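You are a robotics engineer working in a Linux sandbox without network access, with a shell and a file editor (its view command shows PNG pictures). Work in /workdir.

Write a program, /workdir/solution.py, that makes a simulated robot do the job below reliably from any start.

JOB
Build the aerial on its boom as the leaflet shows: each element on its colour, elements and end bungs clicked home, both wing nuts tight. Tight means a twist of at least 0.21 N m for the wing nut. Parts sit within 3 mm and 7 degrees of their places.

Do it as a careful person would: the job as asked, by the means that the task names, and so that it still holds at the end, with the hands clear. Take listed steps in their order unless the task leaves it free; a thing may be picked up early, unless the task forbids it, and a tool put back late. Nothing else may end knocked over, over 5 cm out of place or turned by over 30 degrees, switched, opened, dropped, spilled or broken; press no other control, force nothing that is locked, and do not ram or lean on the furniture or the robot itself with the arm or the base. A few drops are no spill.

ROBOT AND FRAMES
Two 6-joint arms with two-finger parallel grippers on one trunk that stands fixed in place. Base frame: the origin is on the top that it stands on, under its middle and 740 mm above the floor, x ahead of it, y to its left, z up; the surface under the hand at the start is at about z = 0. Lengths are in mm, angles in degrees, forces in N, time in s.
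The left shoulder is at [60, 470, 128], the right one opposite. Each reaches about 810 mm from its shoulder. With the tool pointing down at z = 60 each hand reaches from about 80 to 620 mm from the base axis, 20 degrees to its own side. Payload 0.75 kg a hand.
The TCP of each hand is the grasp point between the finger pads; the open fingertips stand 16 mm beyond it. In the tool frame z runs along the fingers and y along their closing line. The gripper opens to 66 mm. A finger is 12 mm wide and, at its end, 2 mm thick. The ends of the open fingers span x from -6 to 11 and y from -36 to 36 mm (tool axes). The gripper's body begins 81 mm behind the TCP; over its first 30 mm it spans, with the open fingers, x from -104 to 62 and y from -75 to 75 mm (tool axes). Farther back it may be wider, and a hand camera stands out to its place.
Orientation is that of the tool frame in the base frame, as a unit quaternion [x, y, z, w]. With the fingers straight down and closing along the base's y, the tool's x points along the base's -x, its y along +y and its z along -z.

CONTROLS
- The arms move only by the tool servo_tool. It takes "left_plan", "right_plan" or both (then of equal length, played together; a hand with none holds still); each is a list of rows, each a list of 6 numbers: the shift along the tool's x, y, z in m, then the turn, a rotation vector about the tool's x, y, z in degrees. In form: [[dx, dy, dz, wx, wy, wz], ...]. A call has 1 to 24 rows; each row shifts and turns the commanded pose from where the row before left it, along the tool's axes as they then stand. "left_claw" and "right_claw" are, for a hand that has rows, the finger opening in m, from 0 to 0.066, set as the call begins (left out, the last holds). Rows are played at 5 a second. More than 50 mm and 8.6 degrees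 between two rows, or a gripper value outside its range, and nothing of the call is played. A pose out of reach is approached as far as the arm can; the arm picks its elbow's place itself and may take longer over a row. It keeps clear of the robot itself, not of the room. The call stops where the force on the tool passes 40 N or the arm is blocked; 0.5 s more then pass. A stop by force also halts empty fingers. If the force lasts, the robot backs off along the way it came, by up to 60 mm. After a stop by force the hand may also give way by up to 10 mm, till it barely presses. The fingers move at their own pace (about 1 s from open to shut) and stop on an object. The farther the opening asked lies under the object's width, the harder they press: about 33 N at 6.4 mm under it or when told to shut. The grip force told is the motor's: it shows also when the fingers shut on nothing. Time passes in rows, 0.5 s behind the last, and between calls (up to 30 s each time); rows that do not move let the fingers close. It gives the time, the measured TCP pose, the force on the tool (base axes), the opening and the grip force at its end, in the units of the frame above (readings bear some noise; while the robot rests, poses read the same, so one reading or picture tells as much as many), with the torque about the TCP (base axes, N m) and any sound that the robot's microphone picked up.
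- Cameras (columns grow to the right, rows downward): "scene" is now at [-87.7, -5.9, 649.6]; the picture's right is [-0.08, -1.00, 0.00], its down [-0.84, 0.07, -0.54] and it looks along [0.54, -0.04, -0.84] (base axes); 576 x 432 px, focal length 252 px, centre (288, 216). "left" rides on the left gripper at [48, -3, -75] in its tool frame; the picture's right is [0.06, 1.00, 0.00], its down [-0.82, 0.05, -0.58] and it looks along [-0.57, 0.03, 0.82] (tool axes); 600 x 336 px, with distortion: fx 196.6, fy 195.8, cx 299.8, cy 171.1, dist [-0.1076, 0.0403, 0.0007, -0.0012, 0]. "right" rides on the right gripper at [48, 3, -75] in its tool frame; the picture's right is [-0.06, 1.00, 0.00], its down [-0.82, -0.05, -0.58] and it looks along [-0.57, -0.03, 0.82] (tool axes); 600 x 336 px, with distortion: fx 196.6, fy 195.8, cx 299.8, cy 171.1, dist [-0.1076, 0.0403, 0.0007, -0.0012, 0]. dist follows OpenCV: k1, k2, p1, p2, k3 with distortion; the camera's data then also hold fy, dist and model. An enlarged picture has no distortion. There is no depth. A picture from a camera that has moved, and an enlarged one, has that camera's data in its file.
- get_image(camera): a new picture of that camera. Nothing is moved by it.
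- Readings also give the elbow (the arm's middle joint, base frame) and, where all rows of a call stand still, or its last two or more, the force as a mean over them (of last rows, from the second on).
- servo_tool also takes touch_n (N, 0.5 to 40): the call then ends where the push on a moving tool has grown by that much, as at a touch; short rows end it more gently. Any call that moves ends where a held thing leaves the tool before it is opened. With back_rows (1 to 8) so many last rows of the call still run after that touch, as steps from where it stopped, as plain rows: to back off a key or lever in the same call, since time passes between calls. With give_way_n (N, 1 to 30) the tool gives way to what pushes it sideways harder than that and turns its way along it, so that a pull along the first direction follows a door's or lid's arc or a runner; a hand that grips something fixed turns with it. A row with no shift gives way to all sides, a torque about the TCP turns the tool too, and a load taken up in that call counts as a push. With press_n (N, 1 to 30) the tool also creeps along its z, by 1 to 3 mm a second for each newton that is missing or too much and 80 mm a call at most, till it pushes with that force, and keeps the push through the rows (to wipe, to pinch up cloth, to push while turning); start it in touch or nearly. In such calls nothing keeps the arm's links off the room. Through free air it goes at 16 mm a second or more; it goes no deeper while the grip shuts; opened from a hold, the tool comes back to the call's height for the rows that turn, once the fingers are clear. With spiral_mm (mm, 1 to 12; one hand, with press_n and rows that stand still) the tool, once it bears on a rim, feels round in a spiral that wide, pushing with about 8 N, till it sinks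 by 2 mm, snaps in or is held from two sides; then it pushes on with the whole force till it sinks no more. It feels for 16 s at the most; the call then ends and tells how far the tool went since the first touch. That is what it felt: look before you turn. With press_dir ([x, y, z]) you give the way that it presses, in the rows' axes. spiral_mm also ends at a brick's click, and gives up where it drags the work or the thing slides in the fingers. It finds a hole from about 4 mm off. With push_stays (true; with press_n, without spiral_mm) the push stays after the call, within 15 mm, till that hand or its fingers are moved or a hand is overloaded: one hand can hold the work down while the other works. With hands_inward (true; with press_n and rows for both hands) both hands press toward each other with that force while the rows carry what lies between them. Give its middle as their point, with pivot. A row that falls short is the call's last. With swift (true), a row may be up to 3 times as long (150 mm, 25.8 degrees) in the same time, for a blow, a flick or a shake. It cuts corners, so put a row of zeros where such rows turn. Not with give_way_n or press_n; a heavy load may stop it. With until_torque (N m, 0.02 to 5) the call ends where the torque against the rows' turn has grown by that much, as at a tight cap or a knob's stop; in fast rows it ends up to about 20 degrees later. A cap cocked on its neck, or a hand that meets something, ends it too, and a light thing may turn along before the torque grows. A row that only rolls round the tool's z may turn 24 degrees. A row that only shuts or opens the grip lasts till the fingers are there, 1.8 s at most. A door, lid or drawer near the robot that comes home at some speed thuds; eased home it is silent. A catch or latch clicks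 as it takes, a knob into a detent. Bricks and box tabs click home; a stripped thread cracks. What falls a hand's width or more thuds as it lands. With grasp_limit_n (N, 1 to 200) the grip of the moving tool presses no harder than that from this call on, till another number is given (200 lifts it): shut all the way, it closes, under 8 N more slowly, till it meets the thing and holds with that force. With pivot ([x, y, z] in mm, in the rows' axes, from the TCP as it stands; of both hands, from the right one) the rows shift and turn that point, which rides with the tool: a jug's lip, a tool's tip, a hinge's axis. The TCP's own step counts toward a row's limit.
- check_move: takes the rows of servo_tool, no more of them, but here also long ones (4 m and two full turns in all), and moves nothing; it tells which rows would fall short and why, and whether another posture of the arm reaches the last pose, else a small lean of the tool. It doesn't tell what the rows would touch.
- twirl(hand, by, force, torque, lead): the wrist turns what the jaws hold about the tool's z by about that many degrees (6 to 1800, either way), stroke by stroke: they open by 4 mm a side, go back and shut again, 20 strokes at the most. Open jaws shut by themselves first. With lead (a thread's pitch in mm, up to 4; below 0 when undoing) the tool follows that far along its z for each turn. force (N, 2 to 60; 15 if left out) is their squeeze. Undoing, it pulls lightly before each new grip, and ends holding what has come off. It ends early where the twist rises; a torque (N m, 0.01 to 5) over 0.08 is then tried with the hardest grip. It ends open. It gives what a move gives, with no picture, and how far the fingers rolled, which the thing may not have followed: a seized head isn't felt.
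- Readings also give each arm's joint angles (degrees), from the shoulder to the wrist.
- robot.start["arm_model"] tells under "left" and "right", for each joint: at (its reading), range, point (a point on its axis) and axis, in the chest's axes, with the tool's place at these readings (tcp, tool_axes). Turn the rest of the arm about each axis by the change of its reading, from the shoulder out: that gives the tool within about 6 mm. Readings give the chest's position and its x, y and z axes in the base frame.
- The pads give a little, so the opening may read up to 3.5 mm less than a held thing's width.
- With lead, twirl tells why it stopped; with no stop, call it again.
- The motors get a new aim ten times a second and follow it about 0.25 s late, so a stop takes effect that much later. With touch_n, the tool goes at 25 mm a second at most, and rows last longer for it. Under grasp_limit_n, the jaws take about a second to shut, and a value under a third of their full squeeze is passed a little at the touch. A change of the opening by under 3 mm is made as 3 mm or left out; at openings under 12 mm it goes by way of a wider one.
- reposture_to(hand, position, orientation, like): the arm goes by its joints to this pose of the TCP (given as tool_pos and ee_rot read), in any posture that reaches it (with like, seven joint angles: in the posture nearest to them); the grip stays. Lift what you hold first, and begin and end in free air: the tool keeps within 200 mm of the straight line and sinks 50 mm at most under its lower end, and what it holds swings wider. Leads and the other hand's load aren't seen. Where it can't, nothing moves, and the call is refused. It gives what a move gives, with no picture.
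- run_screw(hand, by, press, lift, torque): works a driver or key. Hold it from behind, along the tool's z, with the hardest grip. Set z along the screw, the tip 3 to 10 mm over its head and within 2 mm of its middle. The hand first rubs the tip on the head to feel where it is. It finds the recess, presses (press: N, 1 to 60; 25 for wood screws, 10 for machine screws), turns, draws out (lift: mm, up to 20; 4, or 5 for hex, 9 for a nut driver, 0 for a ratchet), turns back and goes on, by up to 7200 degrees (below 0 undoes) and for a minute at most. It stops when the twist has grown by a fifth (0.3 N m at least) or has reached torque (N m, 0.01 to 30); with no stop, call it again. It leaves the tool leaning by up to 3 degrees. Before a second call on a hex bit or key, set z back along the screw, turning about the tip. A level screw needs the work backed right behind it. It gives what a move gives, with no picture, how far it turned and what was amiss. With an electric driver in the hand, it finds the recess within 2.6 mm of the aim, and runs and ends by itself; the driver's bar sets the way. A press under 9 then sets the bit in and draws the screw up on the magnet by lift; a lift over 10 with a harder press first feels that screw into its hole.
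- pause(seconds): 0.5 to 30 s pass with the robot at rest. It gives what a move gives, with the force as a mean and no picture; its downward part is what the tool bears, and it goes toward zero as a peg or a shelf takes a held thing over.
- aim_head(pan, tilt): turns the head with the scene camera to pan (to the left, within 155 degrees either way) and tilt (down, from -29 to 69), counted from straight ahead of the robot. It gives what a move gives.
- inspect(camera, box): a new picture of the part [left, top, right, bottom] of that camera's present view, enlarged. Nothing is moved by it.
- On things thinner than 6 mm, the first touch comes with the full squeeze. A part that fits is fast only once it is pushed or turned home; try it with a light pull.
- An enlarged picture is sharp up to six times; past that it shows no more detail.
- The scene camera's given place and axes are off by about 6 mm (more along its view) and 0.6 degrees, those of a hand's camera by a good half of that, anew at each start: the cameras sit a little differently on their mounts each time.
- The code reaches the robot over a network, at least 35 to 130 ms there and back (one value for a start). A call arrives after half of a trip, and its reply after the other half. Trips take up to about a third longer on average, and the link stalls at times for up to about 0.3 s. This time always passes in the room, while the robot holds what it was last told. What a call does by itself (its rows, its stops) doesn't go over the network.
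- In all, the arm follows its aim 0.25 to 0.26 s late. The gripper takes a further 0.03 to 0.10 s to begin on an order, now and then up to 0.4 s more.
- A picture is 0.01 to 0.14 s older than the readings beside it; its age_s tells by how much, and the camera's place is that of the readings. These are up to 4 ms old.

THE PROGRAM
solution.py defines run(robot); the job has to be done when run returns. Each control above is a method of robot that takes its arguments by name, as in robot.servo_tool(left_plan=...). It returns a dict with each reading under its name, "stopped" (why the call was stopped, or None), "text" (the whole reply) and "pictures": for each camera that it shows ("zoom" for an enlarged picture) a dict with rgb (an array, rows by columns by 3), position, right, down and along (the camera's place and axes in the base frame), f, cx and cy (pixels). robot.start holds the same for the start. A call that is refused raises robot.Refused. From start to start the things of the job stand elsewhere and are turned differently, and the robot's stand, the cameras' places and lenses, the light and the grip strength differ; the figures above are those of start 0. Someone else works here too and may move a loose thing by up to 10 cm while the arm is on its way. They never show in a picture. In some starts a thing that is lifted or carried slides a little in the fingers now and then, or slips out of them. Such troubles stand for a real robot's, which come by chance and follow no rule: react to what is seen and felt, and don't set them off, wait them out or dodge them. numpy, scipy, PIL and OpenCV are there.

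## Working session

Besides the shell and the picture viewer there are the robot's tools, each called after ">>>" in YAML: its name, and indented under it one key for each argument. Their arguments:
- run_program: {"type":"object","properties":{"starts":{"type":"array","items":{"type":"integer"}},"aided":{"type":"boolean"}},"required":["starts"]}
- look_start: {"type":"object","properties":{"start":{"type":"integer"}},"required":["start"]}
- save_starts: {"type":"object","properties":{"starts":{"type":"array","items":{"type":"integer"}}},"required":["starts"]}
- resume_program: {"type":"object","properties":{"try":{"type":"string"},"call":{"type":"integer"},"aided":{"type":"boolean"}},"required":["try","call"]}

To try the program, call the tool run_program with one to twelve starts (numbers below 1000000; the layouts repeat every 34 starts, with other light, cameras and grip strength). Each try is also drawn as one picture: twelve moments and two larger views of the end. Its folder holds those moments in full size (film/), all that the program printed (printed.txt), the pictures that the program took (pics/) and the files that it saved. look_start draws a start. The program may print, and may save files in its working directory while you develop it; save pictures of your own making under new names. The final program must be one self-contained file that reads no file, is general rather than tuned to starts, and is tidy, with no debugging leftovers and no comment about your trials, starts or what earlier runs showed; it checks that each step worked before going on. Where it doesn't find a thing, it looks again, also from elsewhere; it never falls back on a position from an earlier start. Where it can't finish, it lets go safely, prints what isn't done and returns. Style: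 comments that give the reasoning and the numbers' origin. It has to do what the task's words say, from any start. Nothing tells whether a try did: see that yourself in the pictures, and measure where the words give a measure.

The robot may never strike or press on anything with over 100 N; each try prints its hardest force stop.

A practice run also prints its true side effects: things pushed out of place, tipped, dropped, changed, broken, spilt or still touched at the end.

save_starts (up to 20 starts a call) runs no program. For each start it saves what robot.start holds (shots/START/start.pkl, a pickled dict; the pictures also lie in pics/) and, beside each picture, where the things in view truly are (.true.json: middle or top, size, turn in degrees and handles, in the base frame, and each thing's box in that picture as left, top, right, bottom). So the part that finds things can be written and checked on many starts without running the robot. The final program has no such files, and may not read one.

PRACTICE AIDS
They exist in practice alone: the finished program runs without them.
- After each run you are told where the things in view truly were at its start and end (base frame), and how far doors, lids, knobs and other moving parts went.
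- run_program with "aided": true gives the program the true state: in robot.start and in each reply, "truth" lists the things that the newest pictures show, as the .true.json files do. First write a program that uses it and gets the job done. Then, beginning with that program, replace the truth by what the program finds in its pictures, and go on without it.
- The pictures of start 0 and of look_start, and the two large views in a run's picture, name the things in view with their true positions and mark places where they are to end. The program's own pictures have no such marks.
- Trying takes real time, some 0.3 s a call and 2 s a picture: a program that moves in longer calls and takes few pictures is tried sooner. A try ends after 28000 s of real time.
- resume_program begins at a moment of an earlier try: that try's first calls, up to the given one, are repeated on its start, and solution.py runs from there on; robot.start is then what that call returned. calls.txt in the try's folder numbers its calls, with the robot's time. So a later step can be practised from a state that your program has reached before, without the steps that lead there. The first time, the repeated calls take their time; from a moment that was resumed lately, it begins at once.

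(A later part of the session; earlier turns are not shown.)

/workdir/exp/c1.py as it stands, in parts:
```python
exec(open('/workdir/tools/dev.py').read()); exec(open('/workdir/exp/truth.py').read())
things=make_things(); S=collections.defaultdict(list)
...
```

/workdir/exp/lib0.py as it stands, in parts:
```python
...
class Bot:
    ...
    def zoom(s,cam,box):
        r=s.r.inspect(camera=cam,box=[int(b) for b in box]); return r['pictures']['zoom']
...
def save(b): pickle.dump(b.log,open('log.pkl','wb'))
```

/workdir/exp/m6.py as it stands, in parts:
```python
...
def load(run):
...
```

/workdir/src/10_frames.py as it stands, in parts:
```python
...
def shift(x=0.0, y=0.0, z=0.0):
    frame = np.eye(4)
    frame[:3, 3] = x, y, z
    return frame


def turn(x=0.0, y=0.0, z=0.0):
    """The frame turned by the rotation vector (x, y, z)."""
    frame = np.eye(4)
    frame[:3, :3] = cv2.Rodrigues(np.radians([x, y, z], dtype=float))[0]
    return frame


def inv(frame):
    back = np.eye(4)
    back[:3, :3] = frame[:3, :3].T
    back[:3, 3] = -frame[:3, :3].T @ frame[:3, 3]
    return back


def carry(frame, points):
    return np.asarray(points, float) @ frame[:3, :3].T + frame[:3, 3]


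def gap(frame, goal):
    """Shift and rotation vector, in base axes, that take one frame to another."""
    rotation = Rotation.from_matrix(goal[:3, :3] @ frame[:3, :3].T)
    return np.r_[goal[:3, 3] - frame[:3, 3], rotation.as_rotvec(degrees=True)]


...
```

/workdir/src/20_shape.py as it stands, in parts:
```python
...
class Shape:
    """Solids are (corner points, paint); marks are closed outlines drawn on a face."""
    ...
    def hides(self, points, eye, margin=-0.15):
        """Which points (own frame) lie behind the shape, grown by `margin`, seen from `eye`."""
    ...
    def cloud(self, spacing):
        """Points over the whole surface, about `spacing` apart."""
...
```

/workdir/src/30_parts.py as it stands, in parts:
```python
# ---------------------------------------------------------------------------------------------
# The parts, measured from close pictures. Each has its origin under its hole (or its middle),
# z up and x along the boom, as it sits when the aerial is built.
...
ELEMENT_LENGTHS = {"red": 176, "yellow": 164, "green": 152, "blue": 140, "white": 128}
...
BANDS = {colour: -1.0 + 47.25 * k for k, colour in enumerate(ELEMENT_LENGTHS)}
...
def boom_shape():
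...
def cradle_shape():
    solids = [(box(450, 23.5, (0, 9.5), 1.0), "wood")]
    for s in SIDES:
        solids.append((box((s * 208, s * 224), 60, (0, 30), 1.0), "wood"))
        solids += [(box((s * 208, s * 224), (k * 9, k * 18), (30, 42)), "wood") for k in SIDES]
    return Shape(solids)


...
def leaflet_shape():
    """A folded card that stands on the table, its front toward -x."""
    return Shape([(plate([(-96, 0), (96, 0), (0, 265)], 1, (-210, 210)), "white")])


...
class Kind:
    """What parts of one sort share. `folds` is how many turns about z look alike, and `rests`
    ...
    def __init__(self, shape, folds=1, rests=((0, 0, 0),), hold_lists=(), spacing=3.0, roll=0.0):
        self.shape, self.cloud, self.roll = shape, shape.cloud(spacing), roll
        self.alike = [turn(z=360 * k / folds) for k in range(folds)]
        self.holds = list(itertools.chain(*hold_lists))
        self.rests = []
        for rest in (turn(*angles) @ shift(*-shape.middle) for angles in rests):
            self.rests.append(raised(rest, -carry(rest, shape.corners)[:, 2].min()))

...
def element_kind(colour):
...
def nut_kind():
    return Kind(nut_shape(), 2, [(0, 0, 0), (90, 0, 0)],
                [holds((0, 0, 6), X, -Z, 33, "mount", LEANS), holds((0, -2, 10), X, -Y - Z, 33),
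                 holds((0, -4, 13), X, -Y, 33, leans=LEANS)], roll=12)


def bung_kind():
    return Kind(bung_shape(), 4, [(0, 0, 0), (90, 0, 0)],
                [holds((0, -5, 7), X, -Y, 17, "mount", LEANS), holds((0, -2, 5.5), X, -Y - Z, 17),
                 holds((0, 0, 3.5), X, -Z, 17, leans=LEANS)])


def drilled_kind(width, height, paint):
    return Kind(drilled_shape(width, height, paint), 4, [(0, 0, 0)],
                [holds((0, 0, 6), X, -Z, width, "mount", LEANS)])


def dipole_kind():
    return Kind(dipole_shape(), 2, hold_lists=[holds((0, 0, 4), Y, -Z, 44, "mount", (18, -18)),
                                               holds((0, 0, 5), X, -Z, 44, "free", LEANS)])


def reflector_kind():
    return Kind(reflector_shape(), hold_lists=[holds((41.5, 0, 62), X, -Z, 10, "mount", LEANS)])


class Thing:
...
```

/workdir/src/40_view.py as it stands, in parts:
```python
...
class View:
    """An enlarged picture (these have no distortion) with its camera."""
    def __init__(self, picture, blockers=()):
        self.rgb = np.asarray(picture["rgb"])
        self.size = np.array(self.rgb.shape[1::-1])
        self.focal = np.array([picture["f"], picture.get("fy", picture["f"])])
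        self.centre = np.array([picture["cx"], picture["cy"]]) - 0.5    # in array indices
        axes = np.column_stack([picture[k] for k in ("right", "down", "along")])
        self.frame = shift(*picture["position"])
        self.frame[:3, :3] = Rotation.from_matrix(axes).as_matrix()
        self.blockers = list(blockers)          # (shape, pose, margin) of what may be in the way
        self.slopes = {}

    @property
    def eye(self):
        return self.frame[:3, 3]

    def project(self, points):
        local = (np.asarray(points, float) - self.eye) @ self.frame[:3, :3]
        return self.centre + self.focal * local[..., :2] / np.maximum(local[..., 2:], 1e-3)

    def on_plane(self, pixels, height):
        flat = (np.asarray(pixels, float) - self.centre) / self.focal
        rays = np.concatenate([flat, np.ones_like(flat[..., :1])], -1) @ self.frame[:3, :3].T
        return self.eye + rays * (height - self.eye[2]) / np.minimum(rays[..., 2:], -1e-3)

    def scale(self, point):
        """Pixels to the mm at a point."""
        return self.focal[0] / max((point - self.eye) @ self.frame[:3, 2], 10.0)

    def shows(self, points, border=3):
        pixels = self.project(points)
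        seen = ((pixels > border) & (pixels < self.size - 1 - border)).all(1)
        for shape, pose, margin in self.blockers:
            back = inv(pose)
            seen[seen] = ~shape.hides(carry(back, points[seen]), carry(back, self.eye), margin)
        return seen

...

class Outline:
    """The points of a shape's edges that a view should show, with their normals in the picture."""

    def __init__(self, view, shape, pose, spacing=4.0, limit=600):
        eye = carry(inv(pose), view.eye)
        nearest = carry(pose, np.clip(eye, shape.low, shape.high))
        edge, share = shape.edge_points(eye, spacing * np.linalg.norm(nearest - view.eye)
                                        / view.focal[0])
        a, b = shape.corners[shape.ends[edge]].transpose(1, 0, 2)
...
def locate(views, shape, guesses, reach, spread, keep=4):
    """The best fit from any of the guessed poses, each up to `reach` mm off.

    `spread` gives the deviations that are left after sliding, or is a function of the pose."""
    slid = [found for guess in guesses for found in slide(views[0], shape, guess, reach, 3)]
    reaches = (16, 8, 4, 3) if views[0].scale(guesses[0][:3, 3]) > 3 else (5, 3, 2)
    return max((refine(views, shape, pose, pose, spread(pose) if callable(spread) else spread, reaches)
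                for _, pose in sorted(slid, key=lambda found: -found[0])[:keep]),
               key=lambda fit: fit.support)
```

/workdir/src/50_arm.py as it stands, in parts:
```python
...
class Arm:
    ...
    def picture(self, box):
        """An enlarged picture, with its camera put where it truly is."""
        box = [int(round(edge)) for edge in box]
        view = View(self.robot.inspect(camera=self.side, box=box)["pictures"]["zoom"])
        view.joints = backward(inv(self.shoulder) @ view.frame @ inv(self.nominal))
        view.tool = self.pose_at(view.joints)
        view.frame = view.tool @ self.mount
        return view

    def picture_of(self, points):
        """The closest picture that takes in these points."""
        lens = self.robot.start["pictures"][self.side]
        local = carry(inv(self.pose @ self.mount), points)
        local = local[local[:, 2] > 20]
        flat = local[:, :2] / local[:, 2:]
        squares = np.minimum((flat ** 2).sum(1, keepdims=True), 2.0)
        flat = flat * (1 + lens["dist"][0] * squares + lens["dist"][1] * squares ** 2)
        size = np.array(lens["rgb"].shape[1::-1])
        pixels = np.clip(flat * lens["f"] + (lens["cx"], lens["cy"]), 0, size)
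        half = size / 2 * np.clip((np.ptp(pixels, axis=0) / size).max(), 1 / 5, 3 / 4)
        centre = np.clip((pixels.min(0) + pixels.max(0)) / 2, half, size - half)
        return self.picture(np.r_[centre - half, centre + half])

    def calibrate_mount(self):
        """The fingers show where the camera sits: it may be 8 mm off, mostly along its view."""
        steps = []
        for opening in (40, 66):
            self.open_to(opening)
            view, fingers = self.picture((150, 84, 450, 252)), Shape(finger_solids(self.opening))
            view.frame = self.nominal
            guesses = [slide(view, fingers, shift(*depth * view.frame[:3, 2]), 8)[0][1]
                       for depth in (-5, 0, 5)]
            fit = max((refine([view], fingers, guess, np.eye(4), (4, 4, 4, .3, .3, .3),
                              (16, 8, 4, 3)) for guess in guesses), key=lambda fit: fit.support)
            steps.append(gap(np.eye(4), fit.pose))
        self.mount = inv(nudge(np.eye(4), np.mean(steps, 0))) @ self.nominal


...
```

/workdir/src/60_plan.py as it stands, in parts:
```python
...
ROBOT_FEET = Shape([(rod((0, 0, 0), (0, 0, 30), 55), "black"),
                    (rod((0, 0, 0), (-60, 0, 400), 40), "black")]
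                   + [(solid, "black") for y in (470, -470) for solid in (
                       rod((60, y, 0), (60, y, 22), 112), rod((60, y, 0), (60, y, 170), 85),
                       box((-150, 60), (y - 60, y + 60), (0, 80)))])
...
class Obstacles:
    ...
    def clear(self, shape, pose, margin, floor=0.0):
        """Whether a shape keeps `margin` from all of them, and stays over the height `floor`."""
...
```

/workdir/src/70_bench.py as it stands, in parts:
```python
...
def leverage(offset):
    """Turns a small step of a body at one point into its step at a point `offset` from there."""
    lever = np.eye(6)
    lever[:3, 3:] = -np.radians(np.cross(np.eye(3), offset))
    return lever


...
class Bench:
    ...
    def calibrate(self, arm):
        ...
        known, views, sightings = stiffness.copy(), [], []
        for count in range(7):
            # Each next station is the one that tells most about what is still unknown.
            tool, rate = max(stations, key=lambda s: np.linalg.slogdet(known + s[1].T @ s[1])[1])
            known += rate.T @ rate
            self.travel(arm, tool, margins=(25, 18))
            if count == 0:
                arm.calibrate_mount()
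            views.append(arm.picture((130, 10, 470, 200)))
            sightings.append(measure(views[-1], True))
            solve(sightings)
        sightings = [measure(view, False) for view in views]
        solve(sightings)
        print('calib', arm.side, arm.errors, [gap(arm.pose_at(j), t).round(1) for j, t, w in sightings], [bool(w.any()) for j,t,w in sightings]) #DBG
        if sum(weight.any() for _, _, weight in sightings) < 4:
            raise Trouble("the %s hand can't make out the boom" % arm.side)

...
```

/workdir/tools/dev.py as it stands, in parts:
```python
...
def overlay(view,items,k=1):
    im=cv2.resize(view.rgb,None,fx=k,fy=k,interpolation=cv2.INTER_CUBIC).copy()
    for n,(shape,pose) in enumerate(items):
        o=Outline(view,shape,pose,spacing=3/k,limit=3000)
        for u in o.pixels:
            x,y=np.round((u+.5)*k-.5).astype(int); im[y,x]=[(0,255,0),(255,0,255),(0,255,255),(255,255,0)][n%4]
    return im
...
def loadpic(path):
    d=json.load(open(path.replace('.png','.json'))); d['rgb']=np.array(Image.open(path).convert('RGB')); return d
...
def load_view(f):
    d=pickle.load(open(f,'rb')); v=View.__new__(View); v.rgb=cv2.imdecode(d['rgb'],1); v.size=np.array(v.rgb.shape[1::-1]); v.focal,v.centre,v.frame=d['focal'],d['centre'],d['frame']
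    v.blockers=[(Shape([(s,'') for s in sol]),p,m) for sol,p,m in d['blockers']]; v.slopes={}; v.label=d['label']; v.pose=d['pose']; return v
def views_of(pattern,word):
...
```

```bash
cd /workdir; python3 - <<'E'
p='/workdir/src/50_arm.py'; s=open(p).read()
a=s.index('        """The closest picture that takes in these points."""'); b=s.index("    def calibrate_mount")
s=s[:a]+'''        lens = self.robot.start["pictures"][self.side]
        return self.picture(framing(lens, self.pose @ self.mount, points, 3 / 4))

'''+s[b:]
s=s.replace("        box = [int(round(edge)) for edge in box]\n","").replace("arm.picture((","arm.picture([")
s=s.replace("self.picture((150, 84, 450, 252))","self.picture([150, 84, 450, 252])")
open(p,'w').write(s)
p='/workdir/src/70_bench.py'; s=open(p).read()
s=s.replace("arm.picture((130, 10, 470, 200))","arm.picture([130, 10, 470, 200])")
open(p,'w').write(s)
p='/workdir/src/40_view.py'; s=open(p).read()
s=s.replace('''class Outline:''','''def framing(lens, camera, points, widest=1.0):
    """The box for the closest picture that takes in these points, five times enlarged at most."""
    local = carry(inv(camera), points)
    flat = local[:, :2] / np.maximum(local[:, 2:], 20)
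    squares = np.minimum((flat ** 2).sum(1, keepdims=True), 2.0)
    k1, k2 = lens.get("dist", (0, 0))[:2]
    flat = flat * (1 + k1 * squares + k2 * squares ** 2)
    size = np.array(lens["rgb"].shape[1::-1])
    pixels = np.clip(flat * lens["f"] + (lens["cx"], lens["cy"]), 0, size)
    half = size / 2 * np.clip((np.ptp(pixels, axis=0) / size).max(), 1 / 5, widest)
    centre = np.clip((pixels.min(0) + pixels.max(0)) / 2, half, size - half)
    return [int(round(edge)) for edge in np.r_[centre - half, centre + half]]


class Outline:''',1)
s=s.replace("reaches = (16, 8, 4, 3) if views[0].scale(guesses[0][:3, 3]) > 3 else (5, 3, 2)","reaches = (16, 8, 4, 3) if views[0].scale(guesses[0][:3, 3]) > 3 else (7, 5, 3, 2)")
open(p,'w').write(s)
E
cat > src/65_survey.py <<'E'


# ---------------------------------------------------------------------------------------------
# Searching: patches of colour tell where a part may be, its edges whether and how it lies there
# ---------------------------------------------------------------------------------------------

# log(red / green) and log(blue / green), less those of the table. Taken so, they stay within
# 0.1 whatever the light and the camera. Brass counts as yellow; grey is black, white or steel.
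HUES = {"table": (0, 0), "grey": (-0.14, 0.17), "yellow": (0.05, -0.75), "orange": (0.38, -0.42),
        "red": (0.87, 0.08), "green": (-0.8, -0.34), "blue": (-0.52, 0.73)}
# What the arms can reach of the table, in patches that each make a picture of 1 mm a pixel.
PATCHES = [box(xs, ys, (0, 20)) for xs in ((-40, 310), (270, 700))
           for ys in ((-740, -300), (-340, 120), (80, 540))]
TABLE_GRID = np.array(list(itertools.product(range(0, 701, 10), range(-620, 461, 10), [0.0])))


def paint_masks(view):
    """For each paint, which pixels have it."""
    logs = np.log(cv2.GaussianBlur(view.rgb.astype(np.float32), (0, 0), 1) + 8)
    tones = np.dstack([logs[..., 0] - logs[..., 1], logs[..., 2] - logs[..., 1], logs.mean(2)])
    columns, rows = view.project(TABLE_GRID[view.shows(TABLE_GRID)]).astype(int).T
    tones -= np.median(tones[rows, columns], 0)
    nearest = np.argmin([((tones[..., :2] - hue) ** 2).sum(2) for hue in HUES.values()], 0)
    masks = {paint: nearest == k for k, paint in enumerate(HUES)}
    grey, level = masks["grey"], tones[..., 2]
    masks.update(brass=masks["yellow"], steel=grey, white=grey & (level > 0.1),
                 black=grey & (level < -0.4))
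    return {paint: mask.astype(np.float32) for paint, mask in masks.items()}


def patches_of(views, paint, height=10.0):
    """Places where a paint fills most of a square of 11 mm amid the table, the fullest first."""
    found = []
    for view in views:
        view.masks = view.masks or paint_masks(view)
        side = max(3, round(11 * view.scale(view.on_plane(view.size / 2, height))))
        full = cv2.GaussianBlur(cv2.blur(view.masks[paint], (side, side)), (0, 0), side / 3)
        amid = cv2.blur(view.masks["table"], (7 * side, 7 * side)) > 0.25
        peak = full >= cv2.dilate(full, np.ones((2 * side, 2 * side)))
        rows, columns = np.nonzero(peak & amid & (full > 0.35))
        points = view.on_plane(np.column_stack([columns, rows]), height)
        shown = view.shows(points, border=side)
        found += zip(full[rows, columns][shown], points[shown])
    kept = []
    for _, point in sorted(found, key=lambda patch: -patch[0]):
        within = any(((point > patch.min(0)) & (point < patch.max(0)))[:2].all() for patch in PATCHES)
        if within and all(np.linalg.norm(point - other) > 14 for other in kept):
            kept.append(point)
    return kept


def painted_share(view, part, pose):
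    """How much of the part's main solid, were it at this pose, has the paint it should have."""
    view.masks = view.masks or paint_masks(view)
    points = carry(pose, part.kind.core)
    columns, rows = view.project(points[view.shows(points)]).astype(int).T
    return view.masks[part.shape.paints[0]][rows, columns].mean() if len(rows) else 0.0


def recognise(view, part, point):
    """Tries a part in every way it can rest, with its main solid where a patch was seen."""
    kind, guesses = part.kind, []
    step = np.clip(np.degrees(7 / kind.shape.radius), 4, 15)      # 7 mm at its ends
    for rest in kind.rests:
        span = 360 / (len(kind.alike) if abs(rest[2, 2]) > 0.9 else 1)
        for yaw in np.arange(0, span, step):
            pose = turn(z=yaw) @ rest
            body = carry(pose, kind.core.mean(0))
            at = view.on_plane(view.project(point), body[2])
            guesses.append(shift(*at - body) @ pose)
    reach = 5 + 0.4 * np.ptp(kind.core, axis=0).max()
    return locate([view], part.shape, guesses, reach, kind.resting_spread, keep=8)


def laid_flat(pose, kind=None):
    """The nearest pose that rests on the table."""
    rests = [np.eye(4)] if kind is None else [r @ way for r in kind.rests for way in kind.alike]
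    rest = max(rests, key=lambda rest: rest[2, :3] @ pose[2, :3])
    about = pose[:3, :3] @ rest[:3, :3].T
    flat = turn(z=np.degrees(np.arctan2(about[1, 0] - about[0, 1], about[0, 0] + about[1, 1]))) @ rest
    middle = np.zeros(3) if kind is None else kind.shape.middle
    return shift(*(carry(pose, middle) - carry(flat, middle))[:2]) @ flat


class Head:
    """The scene camera. `error` is how it sits on its mount, which the boom shows."""

    def __init__(self, robot):
        self.robot, self.error = robot, np.eye(4)
        self.aim(-8, 58)                # takes in all that the arms reach

    def aim(self, pan, tilt):
        self.robot.aim_head(pan=pan, tilt=tilt)
        self.lens = self.robot.get_image(camera="scene")["pictures"]["scene"]

    def picture_of(self, points):
        box = framing(self.lens, View(self.lens).frame @ self.error, points)
        view = View(self.robot.inspect(camera="scene", box=box)["pictures"]["zoom"])
        view.frame = view.frame @ self.error
        view.blockers = [(ROBOT_FEET, np.eye(4), 0.0)]
        return view


def find_boom(head, views, stand):
    """The pose of the boom in its cradle, found by the row of its bands."""
    colours = ("red", "yellow", "green", "blue")
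    rows = []
    for points in itertools.product(*(patches_of(views, c, 41.0)[:5] for c in colours)):
        run = points[-1] - points[0]
        pose = shift(*points[0][:2]) @ turn(z=np.degrees(np.arctan2(run[1], run[0])))
        pose = pose @ shift(-BANDS["red"])
        misses = carry(pose, [(BANDS[c], 0, 41) for c in colours]) - points
        rows.append((np.linalg.norm(misses, axis=1).max(), pose))
    miss, pose = min(rows, key=lambda row: row[0], default=(np.inf, None))
    if miss > 15:
        return None
    view = head.picture_of(carry(pose, box(540, 120, (0, 90))))
    # The boom lies anywhere on the table; the camera is off by 6 mm and 0.6 degrees.
    lever = leverage(carry(pose, stand.middle) - view.eye)
    spread = (lever @ np.diag(np.square((6, 6, 8, .6, .6, .6))) @ lever.T
              + np.diag(np.square((10, 10, 0, 0, 0, 3))))
    guesses = [pose @ shift(70) @ turn(z=yaw) @ shift(-70) for yaw in np.arange(-4, 4.1, 1)]
    fit = locate([view], stand, guesses, 10, spread)
    debug_view(view, [(stand, fit.pose)], 'stand %.2f' % fit.support); print('stand', fit.support, gap(laid_flat(fit.pose), fit.pose)) #DBG
    if fit.support < 0.35:
        return None
    correction = inv(view.frame) @ laid_flat(fit.pose) @ inv(fit.pose) @ view.frame
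    head.error = head.error @ correction
    for other in views:
        other.frame = other.frame @ correction
    return laid_flat(fit.pose)


def find_leaflet(head, leaflet):
    """The leaflet is the white sheet that rises from the table behind the parts."""
    view = head.picture_of(box((380, 760), (-450, 350), (0, 280)))
    side = round(25 * view.scale(view.on_plane(view.size / 2, 100.0)))
    white = cv2.blur(paint_masks(view)["white"], (side, side)) > 0.5
    grid = np.array(list(itertools.product(range(300, 721, 10), range(-450, 351, 10), [0.0])))
    grid = grid[view.shows(grid)]
    columns, rows = view.project(grid).astype(int).T
    covered = grid[white[rows, columns]]
    if len(covered) < 100:
        return None
    # Its foot is the near edge of what it covers of the table.
    middle = np.median(covered[covered[:, 0] < np.percentile(covered[:, 0], 5) + 80, 1])
    foot = np.percentile(covered[abs(covered[:, 1] - middle) < 60, 0], 8)
    guesses = [shift(foot, middle) @ turn(z=yaw) @ shift(96) for yaw in range(-21, 22, 3)]
    fit = locate([view], leaflet.shape, guesses, 45, (15, 15, 2, .3, .3, 4), keep=8)
    debug_view(view, [(leaflet.shape, fit.pose)], 'leaflet %.2f' % fit.support); print('leaflet', fit.support, fit.pose[:2, 3]) #DBG
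    return laid_flat(fit.pose) if fit.support > 0.3 else None


def search(camera, views, wanted, others):
    """Looks for the `wanted` parts among the patches that `others` don't account for."""
    known = [(thing.shape, thing.pose, 4.0) for thing in others if thing.pose is not None]
    found = []

    def accounted_for(point):
        return any(shape.hides(carry(inv(pose), [point]), carry(inv(pose), views[0].eye), margin)[0]
                   for shape, pose, margin in known)

    # Large parts come first, as a bit of one can look like a small part.
    for part in sorted(wanted, key=lambda part: -part.shape.radius):
        best, best_score = None, 0.25
        for point in patches_of(views, part.shape.paints[0]):
            if accounted_for(point):
                continue
            size = 2 * min(part.shape.radius + 15, 110)
            view = camera.picture_of(point + box(size, size, (-10, part.shape.high[2])))
            view.blockers += [(shape, pose, 1.5) for shape, pose, _ in known]
            fit = recognise(view, part, point)
            score = fit.support * painted_share(view, part, fit.pose)
            debug_view(view, [(part.shape, fit.pose)], '%s %.2f %.2f' % (part.name, fit.support, score)); print('  search', part.name, point[:2].round(), round(fit.support, 2), round(score, 2)) #DBG
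            if score > best_score:
                best, best_score = fit.pose, score
            if score > 0.42:
                break
        if best is not None:
            part.pose = laid_flat(best, part.kind)
            known.append((part.shape, best, 4.0))
            found.append(part)
    return found
E
python3 - <<'E'
p='/workdir/src/40_view.py'; s=open(p).read()
s=s.replace("        self.slopes = {}\n","        self.slopes, self.masks = {}, None      # worked out when first needed\n")
open(p,'w').write(s)
p='/workdir/src/30_parts.py'; s=open(p).read()
s=s.replace('''        self.alike = [turn''','''        main = Shape([(shape.solids[0], "")])
        self.core = main.middle + 0.7 * (main.cloud(4.0) - main.middle)
        self.alike = [turn''')
s+='''

def all_things():
    """The parts in the leaflet's order, then what stays where it is."""
    bung, nut = bung_kind(), nut_kind()
    kinds = {"first bung": bung, "second bung": bung}
    kinds.update({colour + " element": element_kind(colour) for colour in ELEMENT_LENGTHS})
    kinds.update({"dipole": dipole_kind(), "block": drilled_kind(26, 16.7, "brass"),
                  "cover": drilled_kind(41, 21.8, "orange"), "reflector": reflector_kind(),
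                  "first nut": nut, "second nut": nut, "boom": Kind(boom_shape()),
                  "cradle": Kind(cradle_shape()), "leaflet": Kind(leaflet_shape(), spacing=8.0)})
    return {name: Thing(name, kind) for name, kind in kinds.items()}
'''
open(p,'w').write(s)
p='/workdir/tools/dev.py'; s=open(p).read()
s=s.replace("v.slopes={};","v.slopes={}; v.masks=None;")
open(p,'w').write(s)
E
cat > exp/s1.py <<'E'
exec(open('/workdir/tools/dev.py').read())
import io, contextlib
DV=[]
def debug_view(view,items,label): DV.append((view,items,label))
class FakeHead:
    def __init__(s,st):
        s.pics=[loadpic(f) for f in sorted(glob.glob(f'/workdir/runs/02[23]_start{st}/pics/*zoom.png'))]; s.error=np.eye(4); s.n=0
        s.wide=loadpic(sorted(glob.glob(f'/workdir/runs/02[23]_start{st}/pics/*scene.png'))[-1])
    def view(s,p):
        v=View(p); v.frame=v.frame@s.error; v.blockers=[(ROBOT_FEET,np.eye(4),0.)]; return v
    def picture_of(s,pts):
        s.n+=1; V=[s.view(p) for p in s.pics]
        if np.ptp(pts[:,2])>200: return V[-1]
        c=pts.mean(0); v=max(V[:8],key=lambda v:(np.minimum(v.project(c),v.size-v.project(c))/v.size).min())
        return v if v.shows(c[None],20)[0] or 1 else s.view(s.wide)
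def survey(st):
    things=all_things(); h=FakeHead(st); views=[h.view(p) for p in h.pics[:8]]
    stand=Shape([(s,'') for k in('boom','cradle') for s in things[k].shape.solids])
    things['boom'].pose=things['cradle'].pose=find_boom(h,views,stand); things['leaflet'].pose=find_leaflet(h,things['leaflet'])
    T=list(things.values()); search(h,views,T[:13],T[13:])
    return things,h
if __name__=='__main__':
  for st in map(int,sys.argv[1:]):
    t=time.time(); buf=io.StringIO(); DV.clear()
    with contextlib.redirect_stdout(buf): things,h=survey(st)
    L=buf.getvalue().split('\n'); open(f'/tmp/sv{st}.txt','w').write(buf.getvalue())
    print(st,'%.0fs'%(time.time()-t),h.n,'pics',L[0][:10],L[1][:12],'missing',[k for k,x in things.items() if x.pose is None],'boom',things['boom'].pose[:2,3].round())
    pickle.dump({k:x.pose for k,x in things.items()},open(f'/workdir/exp/sv{st}.pkl','wb'))
    v=h.view(h.wide); v.blockers=[]; Image.fromarray(overlay(v,[(x.shape,x.pose) for x in things.values() if x.pose is not None],2)[80:760]).save(f'/tmp/sv{st}.png')
    f=f'/workdir/shots/{st}/pics/000_scene.true.json'
    tr=json.load(open(f))['things'] if glob.glob(f) else []
    if tr:
        tb=[x for x in tr if 'boom' in x['name']][0]; C=shift(*tb['centre'][:2])@turn(z=tb['yaw'])@inv(things['boom'].pose); P=np.array([x['centre'] for x in tr])
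        print('   ',{k[:9]:np.linalg.norm((P-carry(C,x.middle))[:,:2],axis=1).min().round(1).item() for k,x in things.items() if x.pose is not None})
E
python3 exp/s1.py 1 6; cat /tmp/sv1.txt
```

```text
1 20s 29 pics stand 0.73 leaflet 0.41 missing ['green element', 'block'] boom [380.  -7.]
    {'first bun': 0.5, 'second bu': 0.9, 'red eleme': 3.4, 'yellow el': 2.3, 'blue elem': 2.1, 'white ele': 2.2, 'dipole': 1.3, 'cover': 0.5, 'reflector': 1.6, 'first nut': 2.4, 'second nu': 2.2, 'boom': 0.0, 'cradle': 0.0, 'leaflet': 9.5}
6 42s 64 pics stand 0.72 leaflet 0.33 missing ['green element', 'block', 'second nut'] boom [ 369. -111.]
    {'first bun': 1.2, 'second bu': 0.9, 'red eleme': 0.7, 'yellow el': 0.3, 'blue elem': 1.1, 'white ele': 1.3, 'dipole': 1.9, 'cover': 2.1, 'reflector': 2.9, 'first nut': 1.2, 'boom': 0.0, 'cradle': 0.0, 'leaflet': 88.0}
stand 0.7348210091685007 [ 0.    0.    7.14  0.   -0.22  0.  ]
leaflet 0.4102207880072592 [516.07  39.82]
  search reflector [  47. -733.] 0.3 0.3
  search reflector [273. 407.] 0.22 0.2
  search reflector [372. 303.] 0.65 0.65
  search dipole [  47. -733.] 0.17 0.15
  search dipole [273. 407.] 0.5 0.5
  search red element [ 327. -524.] 0.58 0.58
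  search yellow element [ 471. -281.] 0.59 0.57
  search green element [361. -22.] 0.41 0.09
  search blue element [ 116. -228.] 0.49 0.48
  search white element [163. -28.] 0.5 0.5
  search cover [297.  21.] 0.85 0.85
  search first nut [ 496. -672.] 0.2 0.2
  search first nut [ 488. -659.] 0.18 0.18
  search first nut [  47. -733.] 0.2 0.2
  search first nut [313. 188.] 0.43 0.37
  search first nut [238.  72.] 0.33 0.26
  search first nut [ 368. -379.] 0.54 0.49
  search second nut [ 496. -672.] 0.2 0.2
  search second nut [ 488. -659.] 0.18 0.18
  search second nut [  47. -733.] 0.2 0.2
  search second nut [313. 188.] 0.43 0.37
  search second nut [238.  72.] 0.33 0.26
  search second nut [ 462. -345.] 0.53 0.53
  search first bung [  47. -733.] 0.21 0.21
  search first bung [313. 188.] 0.76 0.76
  search second bung [  47. -733.] 0.21 0.21
  search second bung [238.  72.] 0.79 0.79
```

```bash
cd /workdir && ls && wc -l src/*.py && cat tools/build.sh
```

```text
__pycache__
exp
pics
runs
shots
solution.py
src
start0
tools
    9 src/00_head.py
   54 src/10_frames.py
  111 src/20_shape.py
  213 src/30_parts.py
  200 src/40_view.py
  227 src/50_arm.py
  168 src/60_plan.py
  183 src/65_survey.py
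  222 src/70_bench.py
  142 src/80_fit.py
 1529 total
#!/bin/bash
# build.sh [extra files...]: concatenates src (and the extra files) into solution.py
cd /workdir && cat src/*.py "$@" > solution.py && python3 -m py_compile solution.py && wc -l solution.py
```

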